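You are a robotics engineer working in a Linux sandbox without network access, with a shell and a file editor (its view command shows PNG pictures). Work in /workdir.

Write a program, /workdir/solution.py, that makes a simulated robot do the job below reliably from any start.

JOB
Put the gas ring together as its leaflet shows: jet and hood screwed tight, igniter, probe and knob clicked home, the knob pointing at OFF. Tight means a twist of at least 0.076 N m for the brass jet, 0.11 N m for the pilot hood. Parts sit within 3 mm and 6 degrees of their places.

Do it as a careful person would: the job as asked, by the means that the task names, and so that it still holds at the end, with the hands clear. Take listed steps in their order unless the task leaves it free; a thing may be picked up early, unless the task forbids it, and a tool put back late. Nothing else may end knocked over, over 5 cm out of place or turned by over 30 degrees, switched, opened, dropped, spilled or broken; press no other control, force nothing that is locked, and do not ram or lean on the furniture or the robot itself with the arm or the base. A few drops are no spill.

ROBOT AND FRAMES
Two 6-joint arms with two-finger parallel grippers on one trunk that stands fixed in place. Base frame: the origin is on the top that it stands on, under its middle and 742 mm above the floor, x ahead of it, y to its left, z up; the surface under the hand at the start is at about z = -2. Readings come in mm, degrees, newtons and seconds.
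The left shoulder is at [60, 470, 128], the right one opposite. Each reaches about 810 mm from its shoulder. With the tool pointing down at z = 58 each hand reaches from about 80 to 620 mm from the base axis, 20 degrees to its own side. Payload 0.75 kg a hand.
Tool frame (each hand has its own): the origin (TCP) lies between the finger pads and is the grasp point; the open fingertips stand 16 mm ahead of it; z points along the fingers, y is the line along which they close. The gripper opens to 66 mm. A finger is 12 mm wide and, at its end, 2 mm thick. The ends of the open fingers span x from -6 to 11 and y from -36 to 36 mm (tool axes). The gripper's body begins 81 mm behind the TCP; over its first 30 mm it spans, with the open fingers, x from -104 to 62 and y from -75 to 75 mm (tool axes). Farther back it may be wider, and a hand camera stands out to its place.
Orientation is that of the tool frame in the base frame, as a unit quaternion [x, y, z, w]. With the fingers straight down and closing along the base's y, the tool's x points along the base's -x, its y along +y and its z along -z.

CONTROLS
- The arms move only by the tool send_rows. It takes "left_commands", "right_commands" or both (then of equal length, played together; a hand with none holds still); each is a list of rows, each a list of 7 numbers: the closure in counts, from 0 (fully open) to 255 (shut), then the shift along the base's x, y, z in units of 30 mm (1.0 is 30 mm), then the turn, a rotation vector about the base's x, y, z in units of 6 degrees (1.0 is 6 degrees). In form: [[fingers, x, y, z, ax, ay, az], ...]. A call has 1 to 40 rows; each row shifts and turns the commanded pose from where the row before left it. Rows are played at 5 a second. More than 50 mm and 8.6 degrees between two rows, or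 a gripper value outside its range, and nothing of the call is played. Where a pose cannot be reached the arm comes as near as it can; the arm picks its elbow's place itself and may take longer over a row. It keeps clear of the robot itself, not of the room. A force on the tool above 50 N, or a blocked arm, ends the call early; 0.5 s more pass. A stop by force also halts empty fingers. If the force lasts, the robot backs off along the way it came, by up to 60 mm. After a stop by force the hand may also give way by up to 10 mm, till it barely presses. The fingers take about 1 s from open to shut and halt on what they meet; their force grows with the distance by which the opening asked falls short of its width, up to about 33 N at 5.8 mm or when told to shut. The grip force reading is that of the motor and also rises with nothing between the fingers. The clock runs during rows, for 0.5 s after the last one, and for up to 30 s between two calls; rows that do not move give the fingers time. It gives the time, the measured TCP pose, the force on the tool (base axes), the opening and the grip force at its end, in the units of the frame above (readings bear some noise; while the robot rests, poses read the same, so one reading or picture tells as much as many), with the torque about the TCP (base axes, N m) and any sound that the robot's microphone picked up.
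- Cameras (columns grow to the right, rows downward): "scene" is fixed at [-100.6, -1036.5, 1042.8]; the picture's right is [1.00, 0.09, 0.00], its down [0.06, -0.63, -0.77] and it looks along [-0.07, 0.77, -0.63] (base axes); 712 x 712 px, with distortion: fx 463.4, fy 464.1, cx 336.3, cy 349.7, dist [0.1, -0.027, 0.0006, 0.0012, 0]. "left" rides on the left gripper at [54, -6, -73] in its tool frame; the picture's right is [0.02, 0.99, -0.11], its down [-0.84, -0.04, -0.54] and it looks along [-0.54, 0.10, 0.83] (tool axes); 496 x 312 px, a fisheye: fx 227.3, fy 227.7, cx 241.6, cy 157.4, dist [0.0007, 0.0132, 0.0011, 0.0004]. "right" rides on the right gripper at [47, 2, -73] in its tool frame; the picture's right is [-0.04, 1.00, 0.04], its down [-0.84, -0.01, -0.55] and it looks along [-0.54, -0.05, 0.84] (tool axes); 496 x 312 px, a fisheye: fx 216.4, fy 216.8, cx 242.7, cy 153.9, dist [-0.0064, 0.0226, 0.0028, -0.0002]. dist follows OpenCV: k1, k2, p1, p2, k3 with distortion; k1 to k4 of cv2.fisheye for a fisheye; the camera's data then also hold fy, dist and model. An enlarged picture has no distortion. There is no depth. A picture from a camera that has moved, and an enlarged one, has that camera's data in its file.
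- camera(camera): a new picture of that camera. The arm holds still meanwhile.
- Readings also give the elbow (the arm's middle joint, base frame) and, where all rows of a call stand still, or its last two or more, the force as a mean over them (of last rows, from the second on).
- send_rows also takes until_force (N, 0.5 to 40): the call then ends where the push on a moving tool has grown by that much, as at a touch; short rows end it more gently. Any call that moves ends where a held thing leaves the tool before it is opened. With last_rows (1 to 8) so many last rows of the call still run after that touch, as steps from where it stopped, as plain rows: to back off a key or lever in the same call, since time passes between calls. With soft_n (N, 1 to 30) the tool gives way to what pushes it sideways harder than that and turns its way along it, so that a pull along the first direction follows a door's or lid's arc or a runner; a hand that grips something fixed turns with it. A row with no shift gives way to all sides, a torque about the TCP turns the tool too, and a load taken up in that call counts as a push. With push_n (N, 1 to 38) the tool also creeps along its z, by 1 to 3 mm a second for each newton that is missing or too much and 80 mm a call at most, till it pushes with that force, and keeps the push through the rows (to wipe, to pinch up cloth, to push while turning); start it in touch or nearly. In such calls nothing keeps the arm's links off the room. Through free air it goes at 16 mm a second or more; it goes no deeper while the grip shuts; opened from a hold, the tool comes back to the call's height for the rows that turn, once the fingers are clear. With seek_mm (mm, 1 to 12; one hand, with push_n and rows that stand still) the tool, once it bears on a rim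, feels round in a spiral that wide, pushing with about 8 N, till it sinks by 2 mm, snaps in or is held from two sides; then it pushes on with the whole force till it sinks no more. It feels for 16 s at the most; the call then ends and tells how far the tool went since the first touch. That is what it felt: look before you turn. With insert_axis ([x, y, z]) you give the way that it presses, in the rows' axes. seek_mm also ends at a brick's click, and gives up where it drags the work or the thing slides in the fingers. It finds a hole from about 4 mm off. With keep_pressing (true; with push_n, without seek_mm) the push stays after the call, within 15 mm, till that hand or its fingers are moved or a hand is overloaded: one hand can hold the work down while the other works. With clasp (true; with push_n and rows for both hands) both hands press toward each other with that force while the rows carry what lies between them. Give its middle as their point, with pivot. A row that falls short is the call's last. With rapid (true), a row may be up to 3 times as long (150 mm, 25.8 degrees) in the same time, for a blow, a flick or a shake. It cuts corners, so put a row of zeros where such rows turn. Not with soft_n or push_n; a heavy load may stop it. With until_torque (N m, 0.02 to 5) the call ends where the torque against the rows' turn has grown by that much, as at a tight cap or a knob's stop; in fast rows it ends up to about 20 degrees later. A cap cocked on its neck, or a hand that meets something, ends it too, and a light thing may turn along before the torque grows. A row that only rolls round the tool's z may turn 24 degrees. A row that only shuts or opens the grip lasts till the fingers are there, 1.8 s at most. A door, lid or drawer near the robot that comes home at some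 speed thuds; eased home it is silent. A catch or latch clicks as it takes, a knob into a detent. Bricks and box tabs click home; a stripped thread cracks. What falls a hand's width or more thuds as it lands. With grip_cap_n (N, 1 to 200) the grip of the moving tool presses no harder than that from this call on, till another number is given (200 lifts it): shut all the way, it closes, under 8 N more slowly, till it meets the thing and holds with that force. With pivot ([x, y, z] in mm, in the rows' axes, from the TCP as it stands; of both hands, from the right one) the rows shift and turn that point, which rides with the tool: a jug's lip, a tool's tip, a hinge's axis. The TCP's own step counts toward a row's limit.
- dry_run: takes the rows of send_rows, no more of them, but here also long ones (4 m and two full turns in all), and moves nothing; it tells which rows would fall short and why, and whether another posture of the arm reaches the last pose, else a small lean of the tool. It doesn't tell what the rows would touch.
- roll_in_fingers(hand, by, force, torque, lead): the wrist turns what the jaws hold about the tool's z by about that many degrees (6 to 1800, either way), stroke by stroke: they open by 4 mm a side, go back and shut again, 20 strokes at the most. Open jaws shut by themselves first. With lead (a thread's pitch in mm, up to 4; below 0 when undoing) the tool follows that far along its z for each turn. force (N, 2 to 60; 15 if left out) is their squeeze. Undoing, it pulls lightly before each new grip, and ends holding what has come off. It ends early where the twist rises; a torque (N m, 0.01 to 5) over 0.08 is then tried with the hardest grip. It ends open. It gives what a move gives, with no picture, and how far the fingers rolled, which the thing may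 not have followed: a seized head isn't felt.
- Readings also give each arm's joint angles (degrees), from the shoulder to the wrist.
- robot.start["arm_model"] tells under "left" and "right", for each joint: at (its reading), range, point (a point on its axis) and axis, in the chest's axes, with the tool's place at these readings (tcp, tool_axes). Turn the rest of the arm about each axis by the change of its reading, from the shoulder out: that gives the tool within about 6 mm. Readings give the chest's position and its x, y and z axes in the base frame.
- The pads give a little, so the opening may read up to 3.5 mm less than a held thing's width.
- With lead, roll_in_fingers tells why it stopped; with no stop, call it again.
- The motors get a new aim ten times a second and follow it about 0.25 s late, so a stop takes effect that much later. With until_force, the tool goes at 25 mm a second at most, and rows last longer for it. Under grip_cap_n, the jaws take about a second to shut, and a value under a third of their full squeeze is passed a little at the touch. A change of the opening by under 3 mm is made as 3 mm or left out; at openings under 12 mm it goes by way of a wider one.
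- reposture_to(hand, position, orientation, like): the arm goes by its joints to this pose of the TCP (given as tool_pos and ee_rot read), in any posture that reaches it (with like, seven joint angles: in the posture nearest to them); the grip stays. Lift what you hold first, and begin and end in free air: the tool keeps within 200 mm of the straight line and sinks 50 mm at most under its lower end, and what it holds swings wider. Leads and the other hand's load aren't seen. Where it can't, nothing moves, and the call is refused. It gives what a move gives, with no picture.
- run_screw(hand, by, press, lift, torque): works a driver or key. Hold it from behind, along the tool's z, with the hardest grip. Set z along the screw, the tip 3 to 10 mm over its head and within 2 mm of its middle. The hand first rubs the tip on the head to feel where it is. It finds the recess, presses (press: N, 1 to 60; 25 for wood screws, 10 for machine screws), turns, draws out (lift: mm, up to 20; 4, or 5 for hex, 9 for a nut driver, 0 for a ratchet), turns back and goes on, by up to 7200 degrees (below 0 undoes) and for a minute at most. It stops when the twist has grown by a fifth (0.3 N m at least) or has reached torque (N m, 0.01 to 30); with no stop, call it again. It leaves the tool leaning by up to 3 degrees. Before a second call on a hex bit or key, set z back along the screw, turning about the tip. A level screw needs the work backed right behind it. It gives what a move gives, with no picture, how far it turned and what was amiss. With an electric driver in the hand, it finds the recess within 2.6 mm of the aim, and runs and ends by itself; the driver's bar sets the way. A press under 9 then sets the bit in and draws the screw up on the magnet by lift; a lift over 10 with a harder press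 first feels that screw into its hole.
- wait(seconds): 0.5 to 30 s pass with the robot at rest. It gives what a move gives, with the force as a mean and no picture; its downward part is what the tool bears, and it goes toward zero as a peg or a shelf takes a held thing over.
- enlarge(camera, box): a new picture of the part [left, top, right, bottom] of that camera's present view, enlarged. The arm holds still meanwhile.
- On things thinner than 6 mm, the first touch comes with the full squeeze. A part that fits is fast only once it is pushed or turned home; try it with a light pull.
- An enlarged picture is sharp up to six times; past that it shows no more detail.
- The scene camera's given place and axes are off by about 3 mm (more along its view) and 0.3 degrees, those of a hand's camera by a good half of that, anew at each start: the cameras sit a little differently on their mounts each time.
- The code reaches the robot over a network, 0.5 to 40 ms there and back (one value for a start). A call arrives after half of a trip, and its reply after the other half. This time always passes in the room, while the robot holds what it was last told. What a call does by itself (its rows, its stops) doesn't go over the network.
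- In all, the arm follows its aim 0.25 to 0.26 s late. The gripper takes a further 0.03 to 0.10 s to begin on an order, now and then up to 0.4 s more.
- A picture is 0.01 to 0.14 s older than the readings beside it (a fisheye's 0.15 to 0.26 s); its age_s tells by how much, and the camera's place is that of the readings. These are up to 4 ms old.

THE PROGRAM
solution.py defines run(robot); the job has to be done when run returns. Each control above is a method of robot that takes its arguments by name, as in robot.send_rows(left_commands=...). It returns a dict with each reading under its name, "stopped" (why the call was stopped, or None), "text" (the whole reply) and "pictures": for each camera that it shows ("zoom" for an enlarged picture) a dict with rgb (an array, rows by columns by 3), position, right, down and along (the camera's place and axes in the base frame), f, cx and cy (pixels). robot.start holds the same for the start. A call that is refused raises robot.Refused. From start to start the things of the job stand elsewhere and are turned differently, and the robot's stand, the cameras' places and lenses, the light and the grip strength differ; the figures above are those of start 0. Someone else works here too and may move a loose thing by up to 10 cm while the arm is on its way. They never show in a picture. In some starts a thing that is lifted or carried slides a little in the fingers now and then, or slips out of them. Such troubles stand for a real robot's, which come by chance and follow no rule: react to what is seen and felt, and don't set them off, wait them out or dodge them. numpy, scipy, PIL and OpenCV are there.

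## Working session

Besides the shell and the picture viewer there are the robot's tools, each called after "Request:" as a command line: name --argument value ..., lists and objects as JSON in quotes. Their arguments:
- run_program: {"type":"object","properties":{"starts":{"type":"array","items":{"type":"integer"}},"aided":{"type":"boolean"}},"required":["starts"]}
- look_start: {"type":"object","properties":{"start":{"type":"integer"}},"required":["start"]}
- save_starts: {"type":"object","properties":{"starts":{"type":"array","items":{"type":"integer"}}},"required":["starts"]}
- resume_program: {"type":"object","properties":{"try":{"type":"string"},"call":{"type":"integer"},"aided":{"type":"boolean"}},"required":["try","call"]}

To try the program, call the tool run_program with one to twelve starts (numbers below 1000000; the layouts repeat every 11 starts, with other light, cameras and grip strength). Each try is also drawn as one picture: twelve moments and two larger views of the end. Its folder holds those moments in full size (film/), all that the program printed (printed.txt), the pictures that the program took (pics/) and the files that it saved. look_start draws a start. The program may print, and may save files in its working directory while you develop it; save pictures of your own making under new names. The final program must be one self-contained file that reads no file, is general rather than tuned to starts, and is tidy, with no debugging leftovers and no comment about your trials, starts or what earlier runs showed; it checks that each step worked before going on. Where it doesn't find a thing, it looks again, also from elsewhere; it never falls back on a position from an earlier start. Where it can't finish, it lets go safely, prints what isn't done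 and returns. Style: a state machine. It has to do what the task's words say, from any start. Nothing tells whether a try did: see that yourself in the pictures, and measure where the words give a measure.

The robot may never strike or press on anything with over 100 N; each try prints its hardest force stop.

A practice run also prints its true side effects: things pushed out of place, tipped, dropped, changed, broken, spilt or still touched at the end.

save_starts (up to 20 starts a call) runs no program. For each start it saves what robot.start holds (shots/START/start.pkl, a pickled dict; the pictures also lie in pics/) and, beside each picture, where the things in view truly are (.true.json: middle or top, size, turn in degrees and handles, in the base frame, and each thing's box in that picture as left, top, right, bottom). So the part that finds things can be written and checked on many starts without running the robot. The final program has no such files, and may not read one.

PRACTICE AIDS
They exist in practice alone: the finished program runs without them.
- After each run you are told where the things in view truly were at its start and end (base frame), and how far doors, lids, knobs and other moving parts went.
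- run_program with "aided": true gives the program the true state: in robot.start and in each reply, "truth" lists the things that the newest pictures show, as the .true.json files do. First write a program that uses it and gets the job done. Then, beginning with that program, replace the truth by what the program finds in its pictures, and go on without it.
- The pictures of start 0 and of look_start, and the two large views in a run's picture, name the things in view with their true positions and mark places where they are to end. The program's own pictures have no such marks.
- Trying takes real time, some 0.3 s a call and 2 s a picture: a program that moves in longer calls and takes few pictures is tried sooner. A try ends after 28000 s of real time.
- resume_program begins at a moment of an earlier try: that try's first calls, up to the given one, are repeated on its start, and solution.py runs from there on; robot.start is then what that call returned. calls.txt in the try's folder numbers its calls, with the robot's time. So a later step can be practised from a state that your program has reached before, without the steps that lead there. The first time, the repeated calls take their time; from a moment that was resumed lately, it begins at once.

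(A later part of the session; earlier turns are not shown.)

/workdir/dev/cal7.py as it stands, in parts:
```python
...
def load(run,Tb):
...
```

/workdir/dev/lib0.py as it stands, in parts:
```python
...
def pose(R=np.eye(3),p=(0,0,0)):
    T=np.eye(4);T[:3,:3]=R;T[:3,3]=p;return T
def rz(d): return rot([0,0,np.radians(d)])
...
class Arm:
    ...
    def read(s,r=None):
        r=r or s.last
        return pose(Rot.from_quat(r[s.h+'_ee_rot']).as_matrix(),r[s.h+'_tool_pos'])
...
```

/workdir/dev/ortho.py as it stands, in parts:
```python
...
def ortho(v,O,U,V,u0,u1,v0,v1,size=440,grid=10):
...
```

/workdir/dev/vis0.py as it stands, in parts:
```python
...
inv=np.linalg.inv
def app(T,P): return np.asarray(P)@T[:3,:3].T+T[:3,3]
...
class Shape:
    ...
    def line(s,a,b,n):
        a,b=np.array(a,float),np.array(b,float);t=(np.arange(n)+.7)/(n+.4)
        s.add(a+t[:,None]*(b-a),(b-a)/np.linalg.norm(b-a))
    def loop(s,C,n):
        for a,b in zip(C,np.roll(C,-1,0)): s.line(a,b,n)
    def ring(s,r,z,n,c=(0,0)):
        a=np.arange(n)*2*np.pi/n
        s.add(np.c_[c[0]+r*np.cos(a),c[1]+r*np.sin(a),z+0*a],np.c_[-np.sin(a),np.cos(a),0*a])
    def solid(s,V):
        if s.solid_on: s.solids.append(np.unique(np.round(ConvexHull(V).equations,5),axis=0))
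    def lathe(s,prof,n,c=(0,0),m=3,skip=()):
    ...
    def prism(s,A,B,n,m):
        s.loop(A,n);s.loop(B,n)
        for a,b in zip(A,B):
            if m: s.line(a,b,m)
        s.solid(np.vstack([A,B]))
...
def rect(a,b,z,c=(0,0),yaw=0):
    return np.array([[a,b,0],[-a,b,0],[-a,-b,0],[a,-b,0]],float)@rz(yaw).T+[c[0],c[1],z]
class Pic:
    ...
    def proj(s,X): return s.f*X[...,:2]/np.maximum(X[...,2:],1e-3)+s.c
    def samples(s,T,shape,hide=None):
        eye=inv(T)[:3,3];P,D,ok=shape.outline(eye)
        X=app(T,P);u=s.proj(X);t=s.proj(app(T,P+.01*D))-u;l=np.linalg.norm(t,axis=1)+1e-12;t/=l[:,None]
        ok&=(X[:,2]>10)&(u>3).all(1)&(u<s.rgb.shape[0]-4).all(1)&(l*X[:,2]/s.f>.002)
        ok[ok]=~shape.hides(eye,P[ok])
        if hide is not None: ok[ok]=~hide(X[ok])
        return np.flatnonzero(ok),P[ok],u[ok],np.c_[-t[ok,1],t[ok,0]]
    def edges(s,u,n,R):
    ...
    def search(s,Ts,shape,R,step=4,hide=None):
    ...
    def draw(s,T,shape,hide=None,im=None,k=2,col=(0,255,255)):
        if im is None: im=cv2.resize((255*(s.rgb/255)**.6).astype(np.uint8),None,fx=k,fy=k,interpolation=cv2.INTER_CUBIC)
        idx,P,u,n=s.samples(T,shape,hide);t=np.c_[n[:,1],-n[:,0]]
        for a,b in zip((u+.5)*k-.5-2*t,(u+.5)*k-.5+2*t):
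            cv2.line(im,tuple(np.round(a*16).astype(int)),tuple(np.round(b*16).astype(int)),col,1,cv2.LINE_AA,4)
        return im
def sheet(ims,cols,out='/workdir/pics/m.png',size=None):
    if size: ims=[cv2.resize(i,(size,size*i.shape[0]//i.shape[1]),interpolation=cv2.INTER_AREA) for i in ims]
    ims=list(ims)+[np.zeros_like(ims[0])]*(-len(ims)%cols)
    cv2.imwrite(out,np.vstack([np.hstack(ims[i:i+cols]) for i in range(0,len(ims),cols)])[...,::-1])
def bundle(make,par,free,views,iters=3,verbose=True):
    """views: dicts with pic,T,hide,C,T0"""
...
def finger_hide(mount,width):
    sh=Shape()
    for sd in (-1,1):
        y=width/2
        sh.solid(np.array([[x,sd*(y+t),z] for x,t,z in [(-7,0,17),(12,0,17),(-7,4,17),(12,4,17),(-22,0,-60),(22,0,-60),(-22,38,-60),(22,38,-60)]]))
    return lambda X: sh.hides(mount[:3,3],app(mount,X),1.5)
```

View /workdir/pics/m.png

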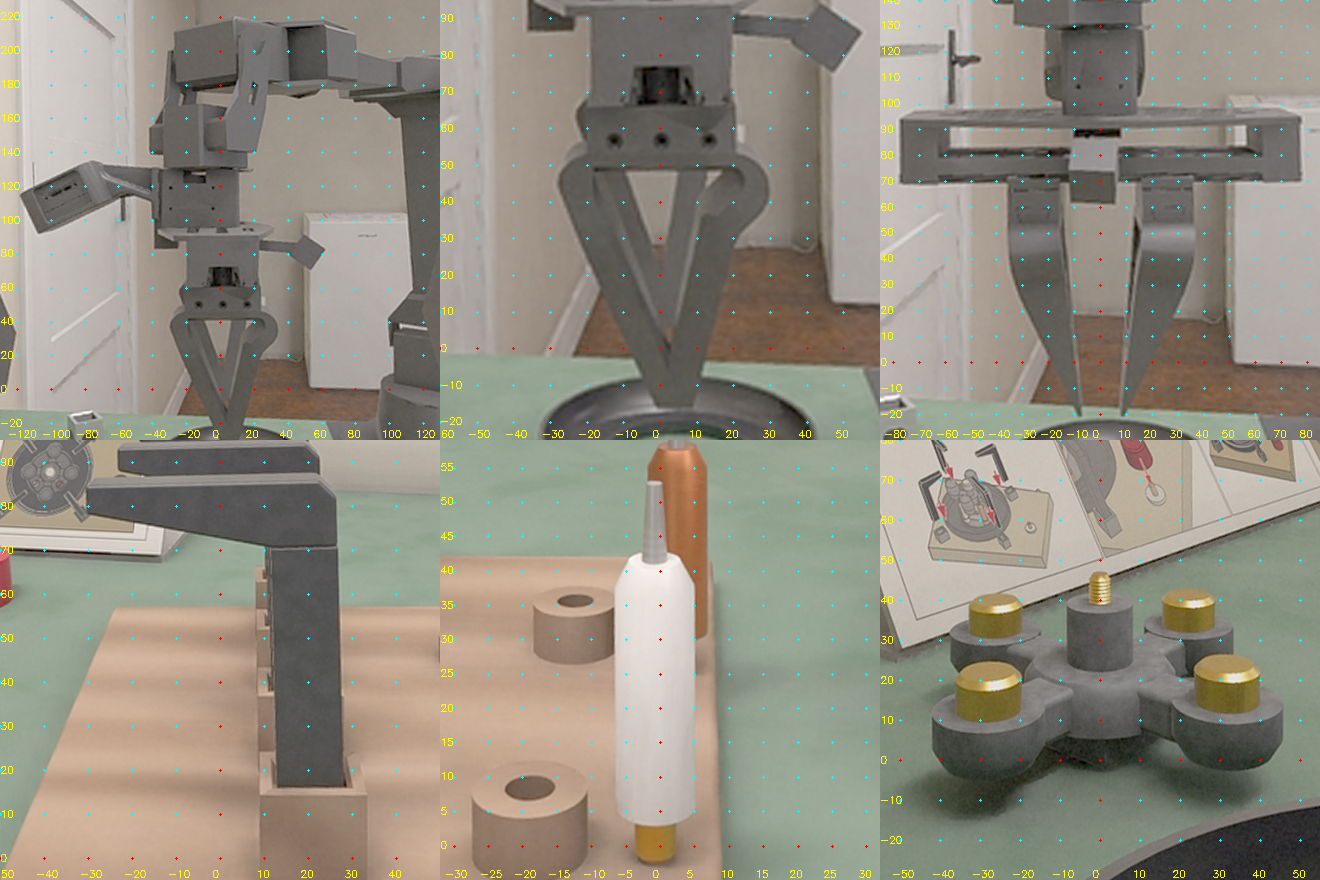

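```bash
cd /workdir/dev
cat > fitparts.py <<'EOF'
from vis0 import *
import sys
np.set_printoptions(precision=2,suppress=True,linewidth=200)
def mk(f):
    def make(p,solid=True):
        s=Shape(solid);f(s,type('P',(),p));return s
    return make
@mk
def head(s,g):
    s.lathe([(g.r,0),(g.r,g.h1),(g.r2,g.h)],32,m=(4,0))
@mk
def hood(s,g): s.lathe([(g.r0,0),(g.r,g.h1),(g.r2,g.h)],32,m=(3,0))
@mk
def jet(s,g): s.lathe([(g.r0,0),(g.r,g.h1),(g.r2,g.h)],32,m=(3,0))
@mk
def knob(s,g):
    s.lathe([(g.r0,0),(g.r,g.h)],40,m=5)
    for y in (-1,1): s.line([g.a,y*g.w,g.h2],[g.r-.5,y*g.w,g.h2],6)
@mk
def pin(s,g):
    s.lathe([(g.r0,0),(g.r0,g.z1)],12,m=3);s.lathe([(g.r,g.z1),(g.r,g.z2),(g.r2,g.z3)],20,m=(12,2),skip=(1,));s.lathe([(g.r3,g.z3),(g.r4,g.h)],8,m=4)
@mk
def collar(s,g):
    s.prism(rect(g.a,g.a,0),rect(g.a,g.a,g.h),8,6);s.loop(rect(g.b,g.b,g.h),8)
@mk
def dish(s,g):
    s.ring(g.r,g.h,60);s.ring(g.r1,g.h,60);s.ring(g.r2,g.h2,40);s.ring(g.r3,g.h2,40)
@mk
def cross(s,g):
    for a in (0,90,180,270):
        c=g.R*rz(a)[:2,0]
        s.lathe([(g.r1,g.z0),(g.r1,g.z1)],20,c,m=1);s.lathe([(g.r2,g.z1),(g.r2,g.z2),(g.r3,g.z3)],16,c,m=(2,0))
    s.lathe([(g.r4,g.z0),(g.r4,g.z4)],20,m=0,skip=(0,));s.lathe([(g.r5,g.z4),(g.r5,g.z5)],16,m=3);s.lathe([(g.r6,g.z5),(g.r6,g.h-1),(g.r7,g.h)],8,m=(2,0),skip=(1,))
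@mk
def support(s,g):
    s.prism(rect(g.a,g.b,18),rect(g.a,g.b,g.z1),0,14)
    prof=[(g.a,g.z1),(g.a,g.h-g.c),(g.a-g.c2,g.h),(-g.l,g.h),(-g.l,g.z2),(-g.a,g.z1)]
    A=np.array([(x,g.b,z) for x,z in prof]);B=A*[1,-1,1]
    for k,n in enumerate((3,1,12,2,10,0)):
        s.line(A[k],A[(k+1)%6],n);s.line(B[k],B[(k+1)%6],n)
        if k in(1,2,3,4): s.line(A[k],B[k],3)
    s.solid(np.vstack([A,B]))
M=dict(head=(head,dict(r=14,h1=15.5,r2=12,h=17.8),(425,232,-1.5),0),hood=(hood,dict(r0=11,r=11,h1=11,r2=8.4,h=14),(456,181,-1.5),0),
jet=(jet,dict(r0=8.7,r=8.6,h1=12,r2=5.9,h=15),(214,-37,-1.5),0),knob=(knob,dict(r0=17,r=15.5,h=20,h2=21,a=4,w=1.3),(494,41,-1.5),-114+90),
igniter=(pin,dict(r0=2.8,z1=6.5,r=5.8,z2=37,r2=3.5,z3=42,r3=1.8,r4=1.1,h=54),(401,-210,6),0),probe=(pin,dict(r0=2.8,z1=6.5,r=5.8,z2=37,r2=3.5,z3=42,r3=1.8,r4=1.1,h=54),(464,-195,6),0),
collar=(collar,dict(a=16.8,b=13.5,h=37.3),(467,501,-1.5),-120),dish=(dish,dict(r=77.5,r1=75,h=22.4,r2=43.5,r3=41,h2=9),(293,440,-1.5),0),
cross=(cross,dict(R=39,r1=12,z0=8,z1=17,r2=7.8,z2=23,r3=6.4,z3=24.5,r4=16,z4=19,r5=8.4,z5=36,r6=2.7,r7=1.9,h=43),(438,374,-1.5),-86),
support=(support,dict(a=7.4,b=4.6,z1=71,h=87,c=4,c2=3.5,l=48.5,z2=80),(343+20*.276,-123-20*.961,6),-74))
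if __name__=='__main__':
    o=pickle.load(open('v7.pkl','rb'));ims=[]
    for name in sys.argv[1:] or M:
        make,par,p,yaw=M[name];W=pose(rz(yaw),p);views=[]
        for v in o[name]:
            views.append(dict(pic=Pic(v['p']),hide=finger_hide(inv(v['tool'])@v['cam'],66),cam=v['cam']))
        for rep in range(2):
            for v in views:
                v['T0']=inv(v['cam'])@W;v['C']=np.diag([1,1,1,.02 if name=='support' else .003,.02 if name=='support' else .003,.02])**2
                sh=make(par);v['T']=v['pic'].search([v['T0']],sh,24,3,v['hide'])[1]
            for sg in (3,2,1.5,1):
                for v in views: v['sg']=sg;v['R']=8 if sg>1 else 4
                par=bundle(make,par,[k for k in par if (name,k) not in (('dish','h'),('cross','h'),('support','h'))],views,2,sg==1 and rep==1)
            P=np.array([(v['cam']@v['T'])[:3,3] for v in views]);W[:3,3]=np.median(P,0)
        print('   ',name,W[:3,3]-p,P.std(0))
        v=views[1];ims.append(v['pic'].draw(v['T'],make(par),v['hide']))
    sheet(ims,5,size=380)
EOF
python3 fitparts.py
```

```text
rms 0.59 score 0.58 {'r': 14.13, 'h1': 13.15, 'r2': 12.2, 'h': 16.5}
    head [ 1.67 -3.46  1.98] [0.15 0.42 0.19]
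rms 0.43 score 0.71 {'r0': 11.04, 'r': 11.06, 'h1': 11.15, 'r2': 8.42, 'h': 13.57}
    hood [ 1.23 -3.42  1.45] [0.19 0.25 0.25]
rms 0.41 score 0.78 {'r0': 8.8, 'r': 8.81, 'h1': 12.71, 'r2': 6.14, 'h': 15.12}
    jet [ 1.26  0.77 -0.58] [0.54 1.06 0.97]
rms 0.30 score 0.81 {'r0': 17.7, 'r': 16.28, 'h': 19.6, 'h2': 21.85, 'a': 4.0, 'w': 1.45}
    knob [ 0.19 -3.28  1.68] [0.2  0.32 0.29]
rms 0.31 score 0.77 {'r0': 2.98, 'z1': 6.42, 'r': 5.8, 'z2': 37.94, 'r2': 3.83, 'z3': 42.21, 'r3': 1.88, 'r4': 1.14, 'h': 53.46}
    igniter [-0.01  0.84  0.47] [0.8  0.78 0.96]
rms 0.33 score 0.77 {'r0': 3.06, 'z1': 6.44, 'r': 5.82, 'z2': 38.22, 'r2': 3.77, 'z3': 42.25, 'r3': 1.88, 'r4': 1.13, 'h': 53.52}
    probe [0.44 2.27 0.1 ] [0.59 0.85 0.99]
rms 0.22 score 0.74 {'a': 16.82, 'b': 13.67, 'h': 37.19}
    collar [ 3.26 -3.81  2.77] [0.44 0.35 0.13]
rms 0.32 score 0.79 {'r': 77.26, 'r1': 74.42, 'r2': 40.88, 'r3': 40.88, 'h2': 9.49}
    dish [ 2.55 -2.87  2.03] [0.57 0.43 0.33]
rms 0.51 score 0.70 {'R': 38.19, 'r1': 12.5, 'z0': 12.61, 'z1': 20.4, 'r2': 7.32, 'z2': 27.28, 'r3': 6.05, 'z3': 28.86, 'r4': 16.69, 'z4': 20.84, 'r5': 8.26, 'z5': 39.85, 'r6': 2.66, 'r7': 1.77}
    cross [ 1.91 -3.12  2.72] [0.51 0.6  0.32]
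rms 0.41 score 0.79 {'a': 7.45, 'b': 4.54, 'z1': 72.7, 'c': 3.56, 'c2': 3.46, 'l': 48.7, 'z2': 81.12}
    support [ 0.63 -0.19  0.69] [0.89 0.78 1.08]
```

View /workdir/pics/m.png

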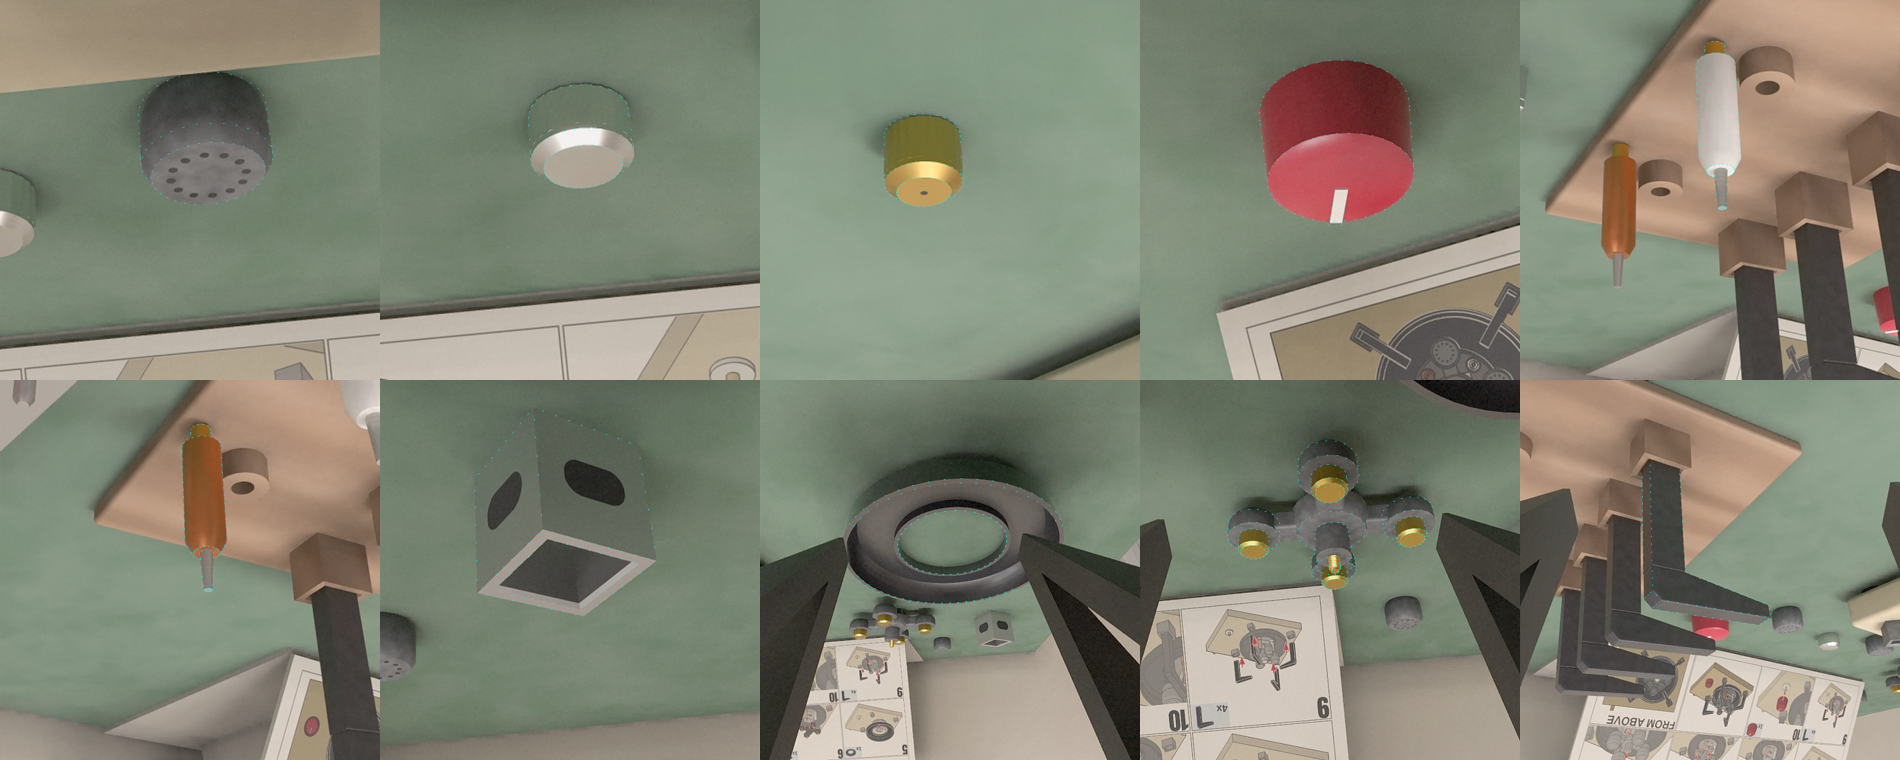

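```bash
cd /workdir/dev && python3 - <<'EOF'
s=open('fitparts.py').read()
s=s.replace("R=39,r1=12,z0=8,z1=17,r2=7.8,z2=23,r3=6.4,z3=24.5,r4=16,z4=19,r5=8.4,z5=36,r6=2.7,r7=1.9,h=43),(438,374,-1.5)","R=38.2,r1=12.5,z0=9.1,z1=16.9,r2=7.3,z2=23.8,r3=6.05,z3=25.4,r4=16.7,z4=18,r5=8.26,z5=36.3,r6=2.66,r7=1.8,h=43),(440,371,3)").replace("('cross','h')","('cross','z5')")
s=s.replace("r=77.5,r1=75,h=22.4,r2=43.5,r3=41,h2=9),(293,440,-1.5)","r=77.3,r1=74.5,h=22.4,r2=43.8,r3=41,h2=9.4),(295.5,437,.5)").replace("for sg in (3,2,1.5,1):","for sg in (1.5,1,1,.8):")
s=s.replace("    s.lathe([(g.r,0),(g.r,g.h1),(g.r2,g.h)],32,m=(4,0))\n","    s.lathe([(g.r,g.z0),(g.r,g.h1),(g.r2,g.h)],32,m=(4,0))\n    for k in range(12): s.ring(g.dr,g.h+.01,6,g.dR*rz(30*k+g.da)[:2,0])\n")
s=s.replace("dict(r=14,h1=15.5,r2=12,h=17.8),(425,232,-1.5),0","dict(r=14.1,z0=0,h1=14.3,r2=12.2,h=17.8,dr=1,dR=8,da=0),(426.6,228.5,-.5),129").replace("('dish','h'),","('dish','h'),('head','h'),")
open('fitparts.py','w').write(s)
EOF
python3 fitparts.py head dish cross; cp ../pics/m.png ../pics/m2.png; cat > fitfinger.py <<'EOF'
from vis0 import *
from scipy.optimize import least_squares
np.set_printoptions(precision=2,suppress=True,linewidth=200)
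o=pickle.load(open('v7.pkl','rb'))
def fingers(x,w):
    s=Shape()
    for sd in (-1,1):
        m=lambda p:np.array([p[0],sd*(w/2+p[1]),p[2]])
        a=(x[0],x[1],x[2]);b=(x[3],x[1],x[2])
        s.line(m(a),m((x[4],x[5],-25)),20);s.line(m(b),m((x[6],x[7],-25)),20);s.line(m(a),m(b),6);s.line(m((x[0],x[8],x[2])),m((x[0]+(x[4]-x[0])*31/41,x[9],-15)),16)
    return s
x=np.array([9.5,0,16,-3.5,24,3.5,-20,3.5,2,18,0]);V=[o['finger'][i] for i in (0,1,2,3,4,5,6,13,14)]
for v in V: v['pic']=Pic(v['p']);v['T']=inv(v['cam'])@v['tool']
for sg in (6,4,3,2,1.5,1,1):
    M=[]
    for v in V:
        idx,P,u,n=v['pic'].samples(v['T']@pose(p=(0,x[10],0)),fingers(x,v['w']));pos,w=v['pic'].edges(u,n,int(3*sg));p=w*np.exp(-.5*(pos/sg)**2)
        M.append((idx,u+n*pos[np.arange(len(p)),p.argmax(1)][:,None],n,np.sqrt(p.sum(1)/(p.sum(1)+.15))))
    f=lambda x:np.concatenate([((v['pic'].proj(app(v['T']@pose(p=(0,x[10],0)),fingers(x,v['w']).P[i]))-u)*n).sum(1)*W for v,(i,u,n,W) in zip(V,M)])
    r=least_squares(f,x,loss='soft_l1');x=r.x
print(x,r.fun.std())
ims=[v['pic'].draw(v['T']@pose(p=(0,x[10],0)),fingers(x,v['w'])) for v in (V[0],V[4])]
a=cv2.imread('../pics/m2.png')[...,::-1]
sheet([a[:,i*380:i*380+380] for i in range(3)]+ims,5,size=380)
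EOF
python3 fitfinger.py
```

```text
rms 0.53 score 0.67 {'r': 14.1, 'z0': 0.29, 'h1': 14.62, 'r2': 12.23, 'dr': 0.95, 'dR': 8.07, 'da': 0.07}
rms 0.52 score 0.67 {'r': 14.1, 'z0': 0.28, 'h1': 14.64, 'r2': 12.23, 'dr': 0.95, 'dR': 8.07, 'da': 0.07}
    head [-0.1   0.13  0.07] [0.11 0.4  0.2 ]
rms 0.34 score 0.75 {'r': 77.43, 'r1': 74.58, 'r2': 43.89, 'r3': 40.96, 'h2': 9.53}
rms 0.33 score 0.75 {'r': 77.43, 'r1': 74.58, 'r2': 43.89, 'r3': 40.96, 'h2': 9.53}
    dish [ 0.32 -0.05 -0.37] [0.44 0.37 0.32]
rms 0.52 score 0.69 {'R': 38.45, 'r1': 12.6, 'z0': 8.9, 'z1': 16.74, 'r2': 7.37, 'z2': 23.66, 'r3': 6.09, 'z3': 25.25, 'r4': 16.81, 'z4': 17.17, 'r5': 8.3, 'r6': 2.66, 'r7': 1.78, 'h': 42.58}
rms 0.51 score 0.69 {'R': 38.45, 'r1': 12.6, 'z0': 8.93, 'z1': 16.74, 'r2': 7.37, 'z2': 23.67, 'r3': 6.09, 'z3': 25.26, 'r4': 16.81, 'z4': 17.17, 'r5': 8.3, 'r6': 2.73, 'r7': 1.77, 'h': 42.6}
    cross [ 0.65 -0.4   0.87] [0.34 0.31 0.3 ]
[  9.22   0.02  14.99  -1.51  16.73  18.91 -14.53   3.54 -10.62  77.88  -0.33] 0.34639084030145345
```

View /workdir/pics/m.png

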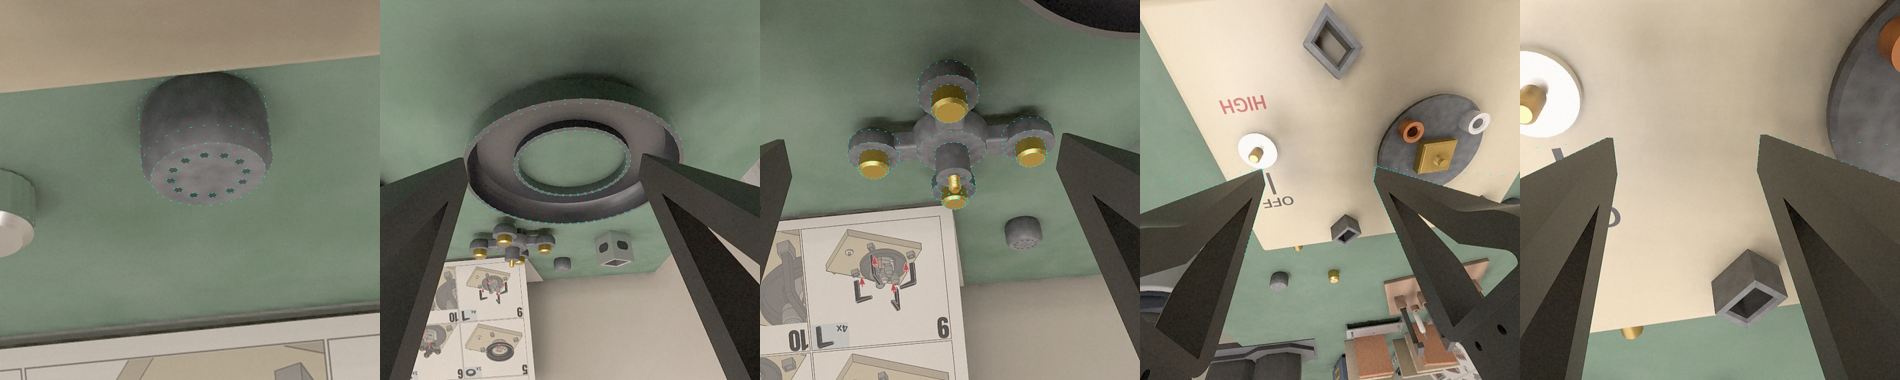

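```bash
cd /workdir && ls && ls dev runs && cat dev/lib0.py
```

```text
dev
pics
runs
shots
solution.py
start0
tools
dev:
__pycache__
body.pkl
cal7.py
fitbody.py
fitfinger.py
fitparts.py
id1.py
id2.py
kin1.py
kin2.py
lib0.py
ortho.py
v7.pkl
vis0.py

runs:
002_start0
003_start0
004_start0
005_start0
005_start17
005_start4
006_start0
006_start4
007_start0
import numpy as np, pickle, cv2
from scipy.spatial.transform import Rotation as Rot
def rot(v): return Rot.from_rotvec(v).as_matrix()
def rvec(R): return Rot.from_matrix(R).as_rotvec()
def pose(R=np.eye(3),p=(0,0,0)):
    T=np.eye(4);T[:3,:3]=R;T[:3,3]=p;return T
def rz(d): return rot([0,0,np.radians(d)])
def ry(d): return rot([0,np.radians(d),0])
def rx(d): return rot([np.radians(d),0,0])
DOWN=np.diag([-1.,1,-1])
J6=[0,1,3,4,5,6]
class Kin:
    def __init__(s,m,chest=(0,0,128)):
        s.q0=np.radians(np.array(m['at'])[J6]);s.P=np.array(m['point'])[J6]+chest
        s.A=np.array(m['axis'])[J6];s.A/=np.linalg.norm(s.A,axis=1)[:,None]
        s.lim=np.radians(np.array(m['range'])[J6])
        s.T0=pose(Rot.from_matrix(np.array(m['tool_axes']).T).as_matrix(),np.array(m['tcp'])+chest)
    def fk(s,q,full=False):
        T=np.eye(4);P=[];A=[]
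        for i in range(6):
            P.append(T[:3,:3]@s.P[i]+T[:3,3]);A.append(T[:3,:3]@s.A[i])
            R=rot(s.A[i]*(q[i]-s.q0[i]));T=T@pose(R,s.P[i]-R@s.P[i])
        T=T@s.T0
        if not full: return T
        P=np.array(P);A=np.array(A)
        return T,np.vstack([np.cross(A,T[:3,3]-P).T,A.T]),P,A
    def ik(s,T,q):
        q=q.copy();W=np.array([1,1,1,200,200,200.])
        for i in range(60):
            C,J,_,_=s.fk(q,True);e=np.r_[T[:3,3]-C[:3,3],rvec(T[:3,:3]@C[:3,:3].T)]*W
            if np.abs(e).max()<1e-3: break
            J=J*W[:,None];d=np.linalg.solve(J.T@J+1*np.eye(6),J.T@e);q+=d*min(1,.3/np.abs(d).max())
        return q
class Arm:
    def __init__(s,robot,h):
        s.r=robot;s.h=h;s.last=robot.start;s.kin=Kin(robot.start['arm_model'][h]);s.cmd=s.read();s.g=0;s.log=[]
        s.cam=robot.start['pictures'][h]
        s.mount=np.linalg.inv(s.read())@campose(s.cam)
    def read(s,r=None):
        r=r or s.last
        return pose(Rot.from_quat(r[s.h+'_ee_rot']).as_matrix(),r[s.h+'_tool_pos'])
    def q(s): return np.radians(np.array(s.last[s.h+'_joint angles'])[J6])
    def play(s,Ts,still=1,**kw):
        rows=[]
        for T in Ts:
            d=T[:3,3]-s.cmd[:3,3];v=np.degrees(rvec(T[:3,:3]@s.cmd[:3,:3].T));n=int(max(1,np.ceil(np.linalg.norm(d)/49),np.ceil(np.linalg.norm(v)/8.5)))
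            rows+=[[s.g,*(d/30/n),*(v/6/n)]]*n;s.cmd=T
        rows+=[[s.g,0,0,0,0,0,0]]*still
        rows=[[float(x) for x in r] for r in rows]
        for i in range(0,len(rows),40):
            s.last=s.r.send_rows(**{s.h+'_commands':rows[i:i+40]},**kw)
            if s.last['stopped']: print('STOP',s.last['stopped'])
        s.log.append(dict(kind='move',cmd=s.cmd.copy(),r={k:v for k,v in s.last.items() if k!='pictures'}))
        return s.last
    def go(s,T,step=30,**kw):
        A=s.cmd;d=T[:3,3]-A[:3,3];v=rvec(T[:3,:3]@A[:3,:3].T)
        n=int(max(1,np.ceil(np.linalg.norm(d)/step),np.ceil(np.degrees(np.linalg.norm(v))/8)))
        return s.play([pose(rot(v*k/n)@A[:3,:3],A[:3,3]+d*k/n) for k in range(1,n+1)],**kw)
    def pix(s,u,v):
        c=s.cam;r=np.hypot(u,v)+1e-9;t=np.arctan(r);k=c['dist'];td=t*(1+k[0]*t**2+k[1]*t**4+k[2]*t**6+k[3]*t**8)
        return c['cx']+c['f']*u*td/r,c['cy']+c['fy']*v*td/r
    def zoom(s,u=0,v=0,h=0.7,tag=''):
        x0,y0=s.pix(u-h,v);x1,y1=s.pix(u+h,v);y=(y0+y1)/2
        r=s.r.enlarge(camera=s.h,box=[float(max(0,x0)),float(max(0,y-8)),float(min(496,x1)),float(min(312,y+8))])
        p=r['pictures']['zoom']
        s.log.append(dict(kind='pic',tag=tag,pic=p,cmd=s.cmd.copy(),truth=r.get('truth'),r={k:v for k,v in s.last.items() if k!='pictures'}))
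        return r
    def save(s):
        pickle.dump(dict(log=s.log,start=s.r.start),open(s.h+'.pkl','wb'))
def campose(p):
    return pose(Rot.from_matrix(np.array([p['right'],p['down'],p['along']]).T).as_matrix(),p['position'])
```

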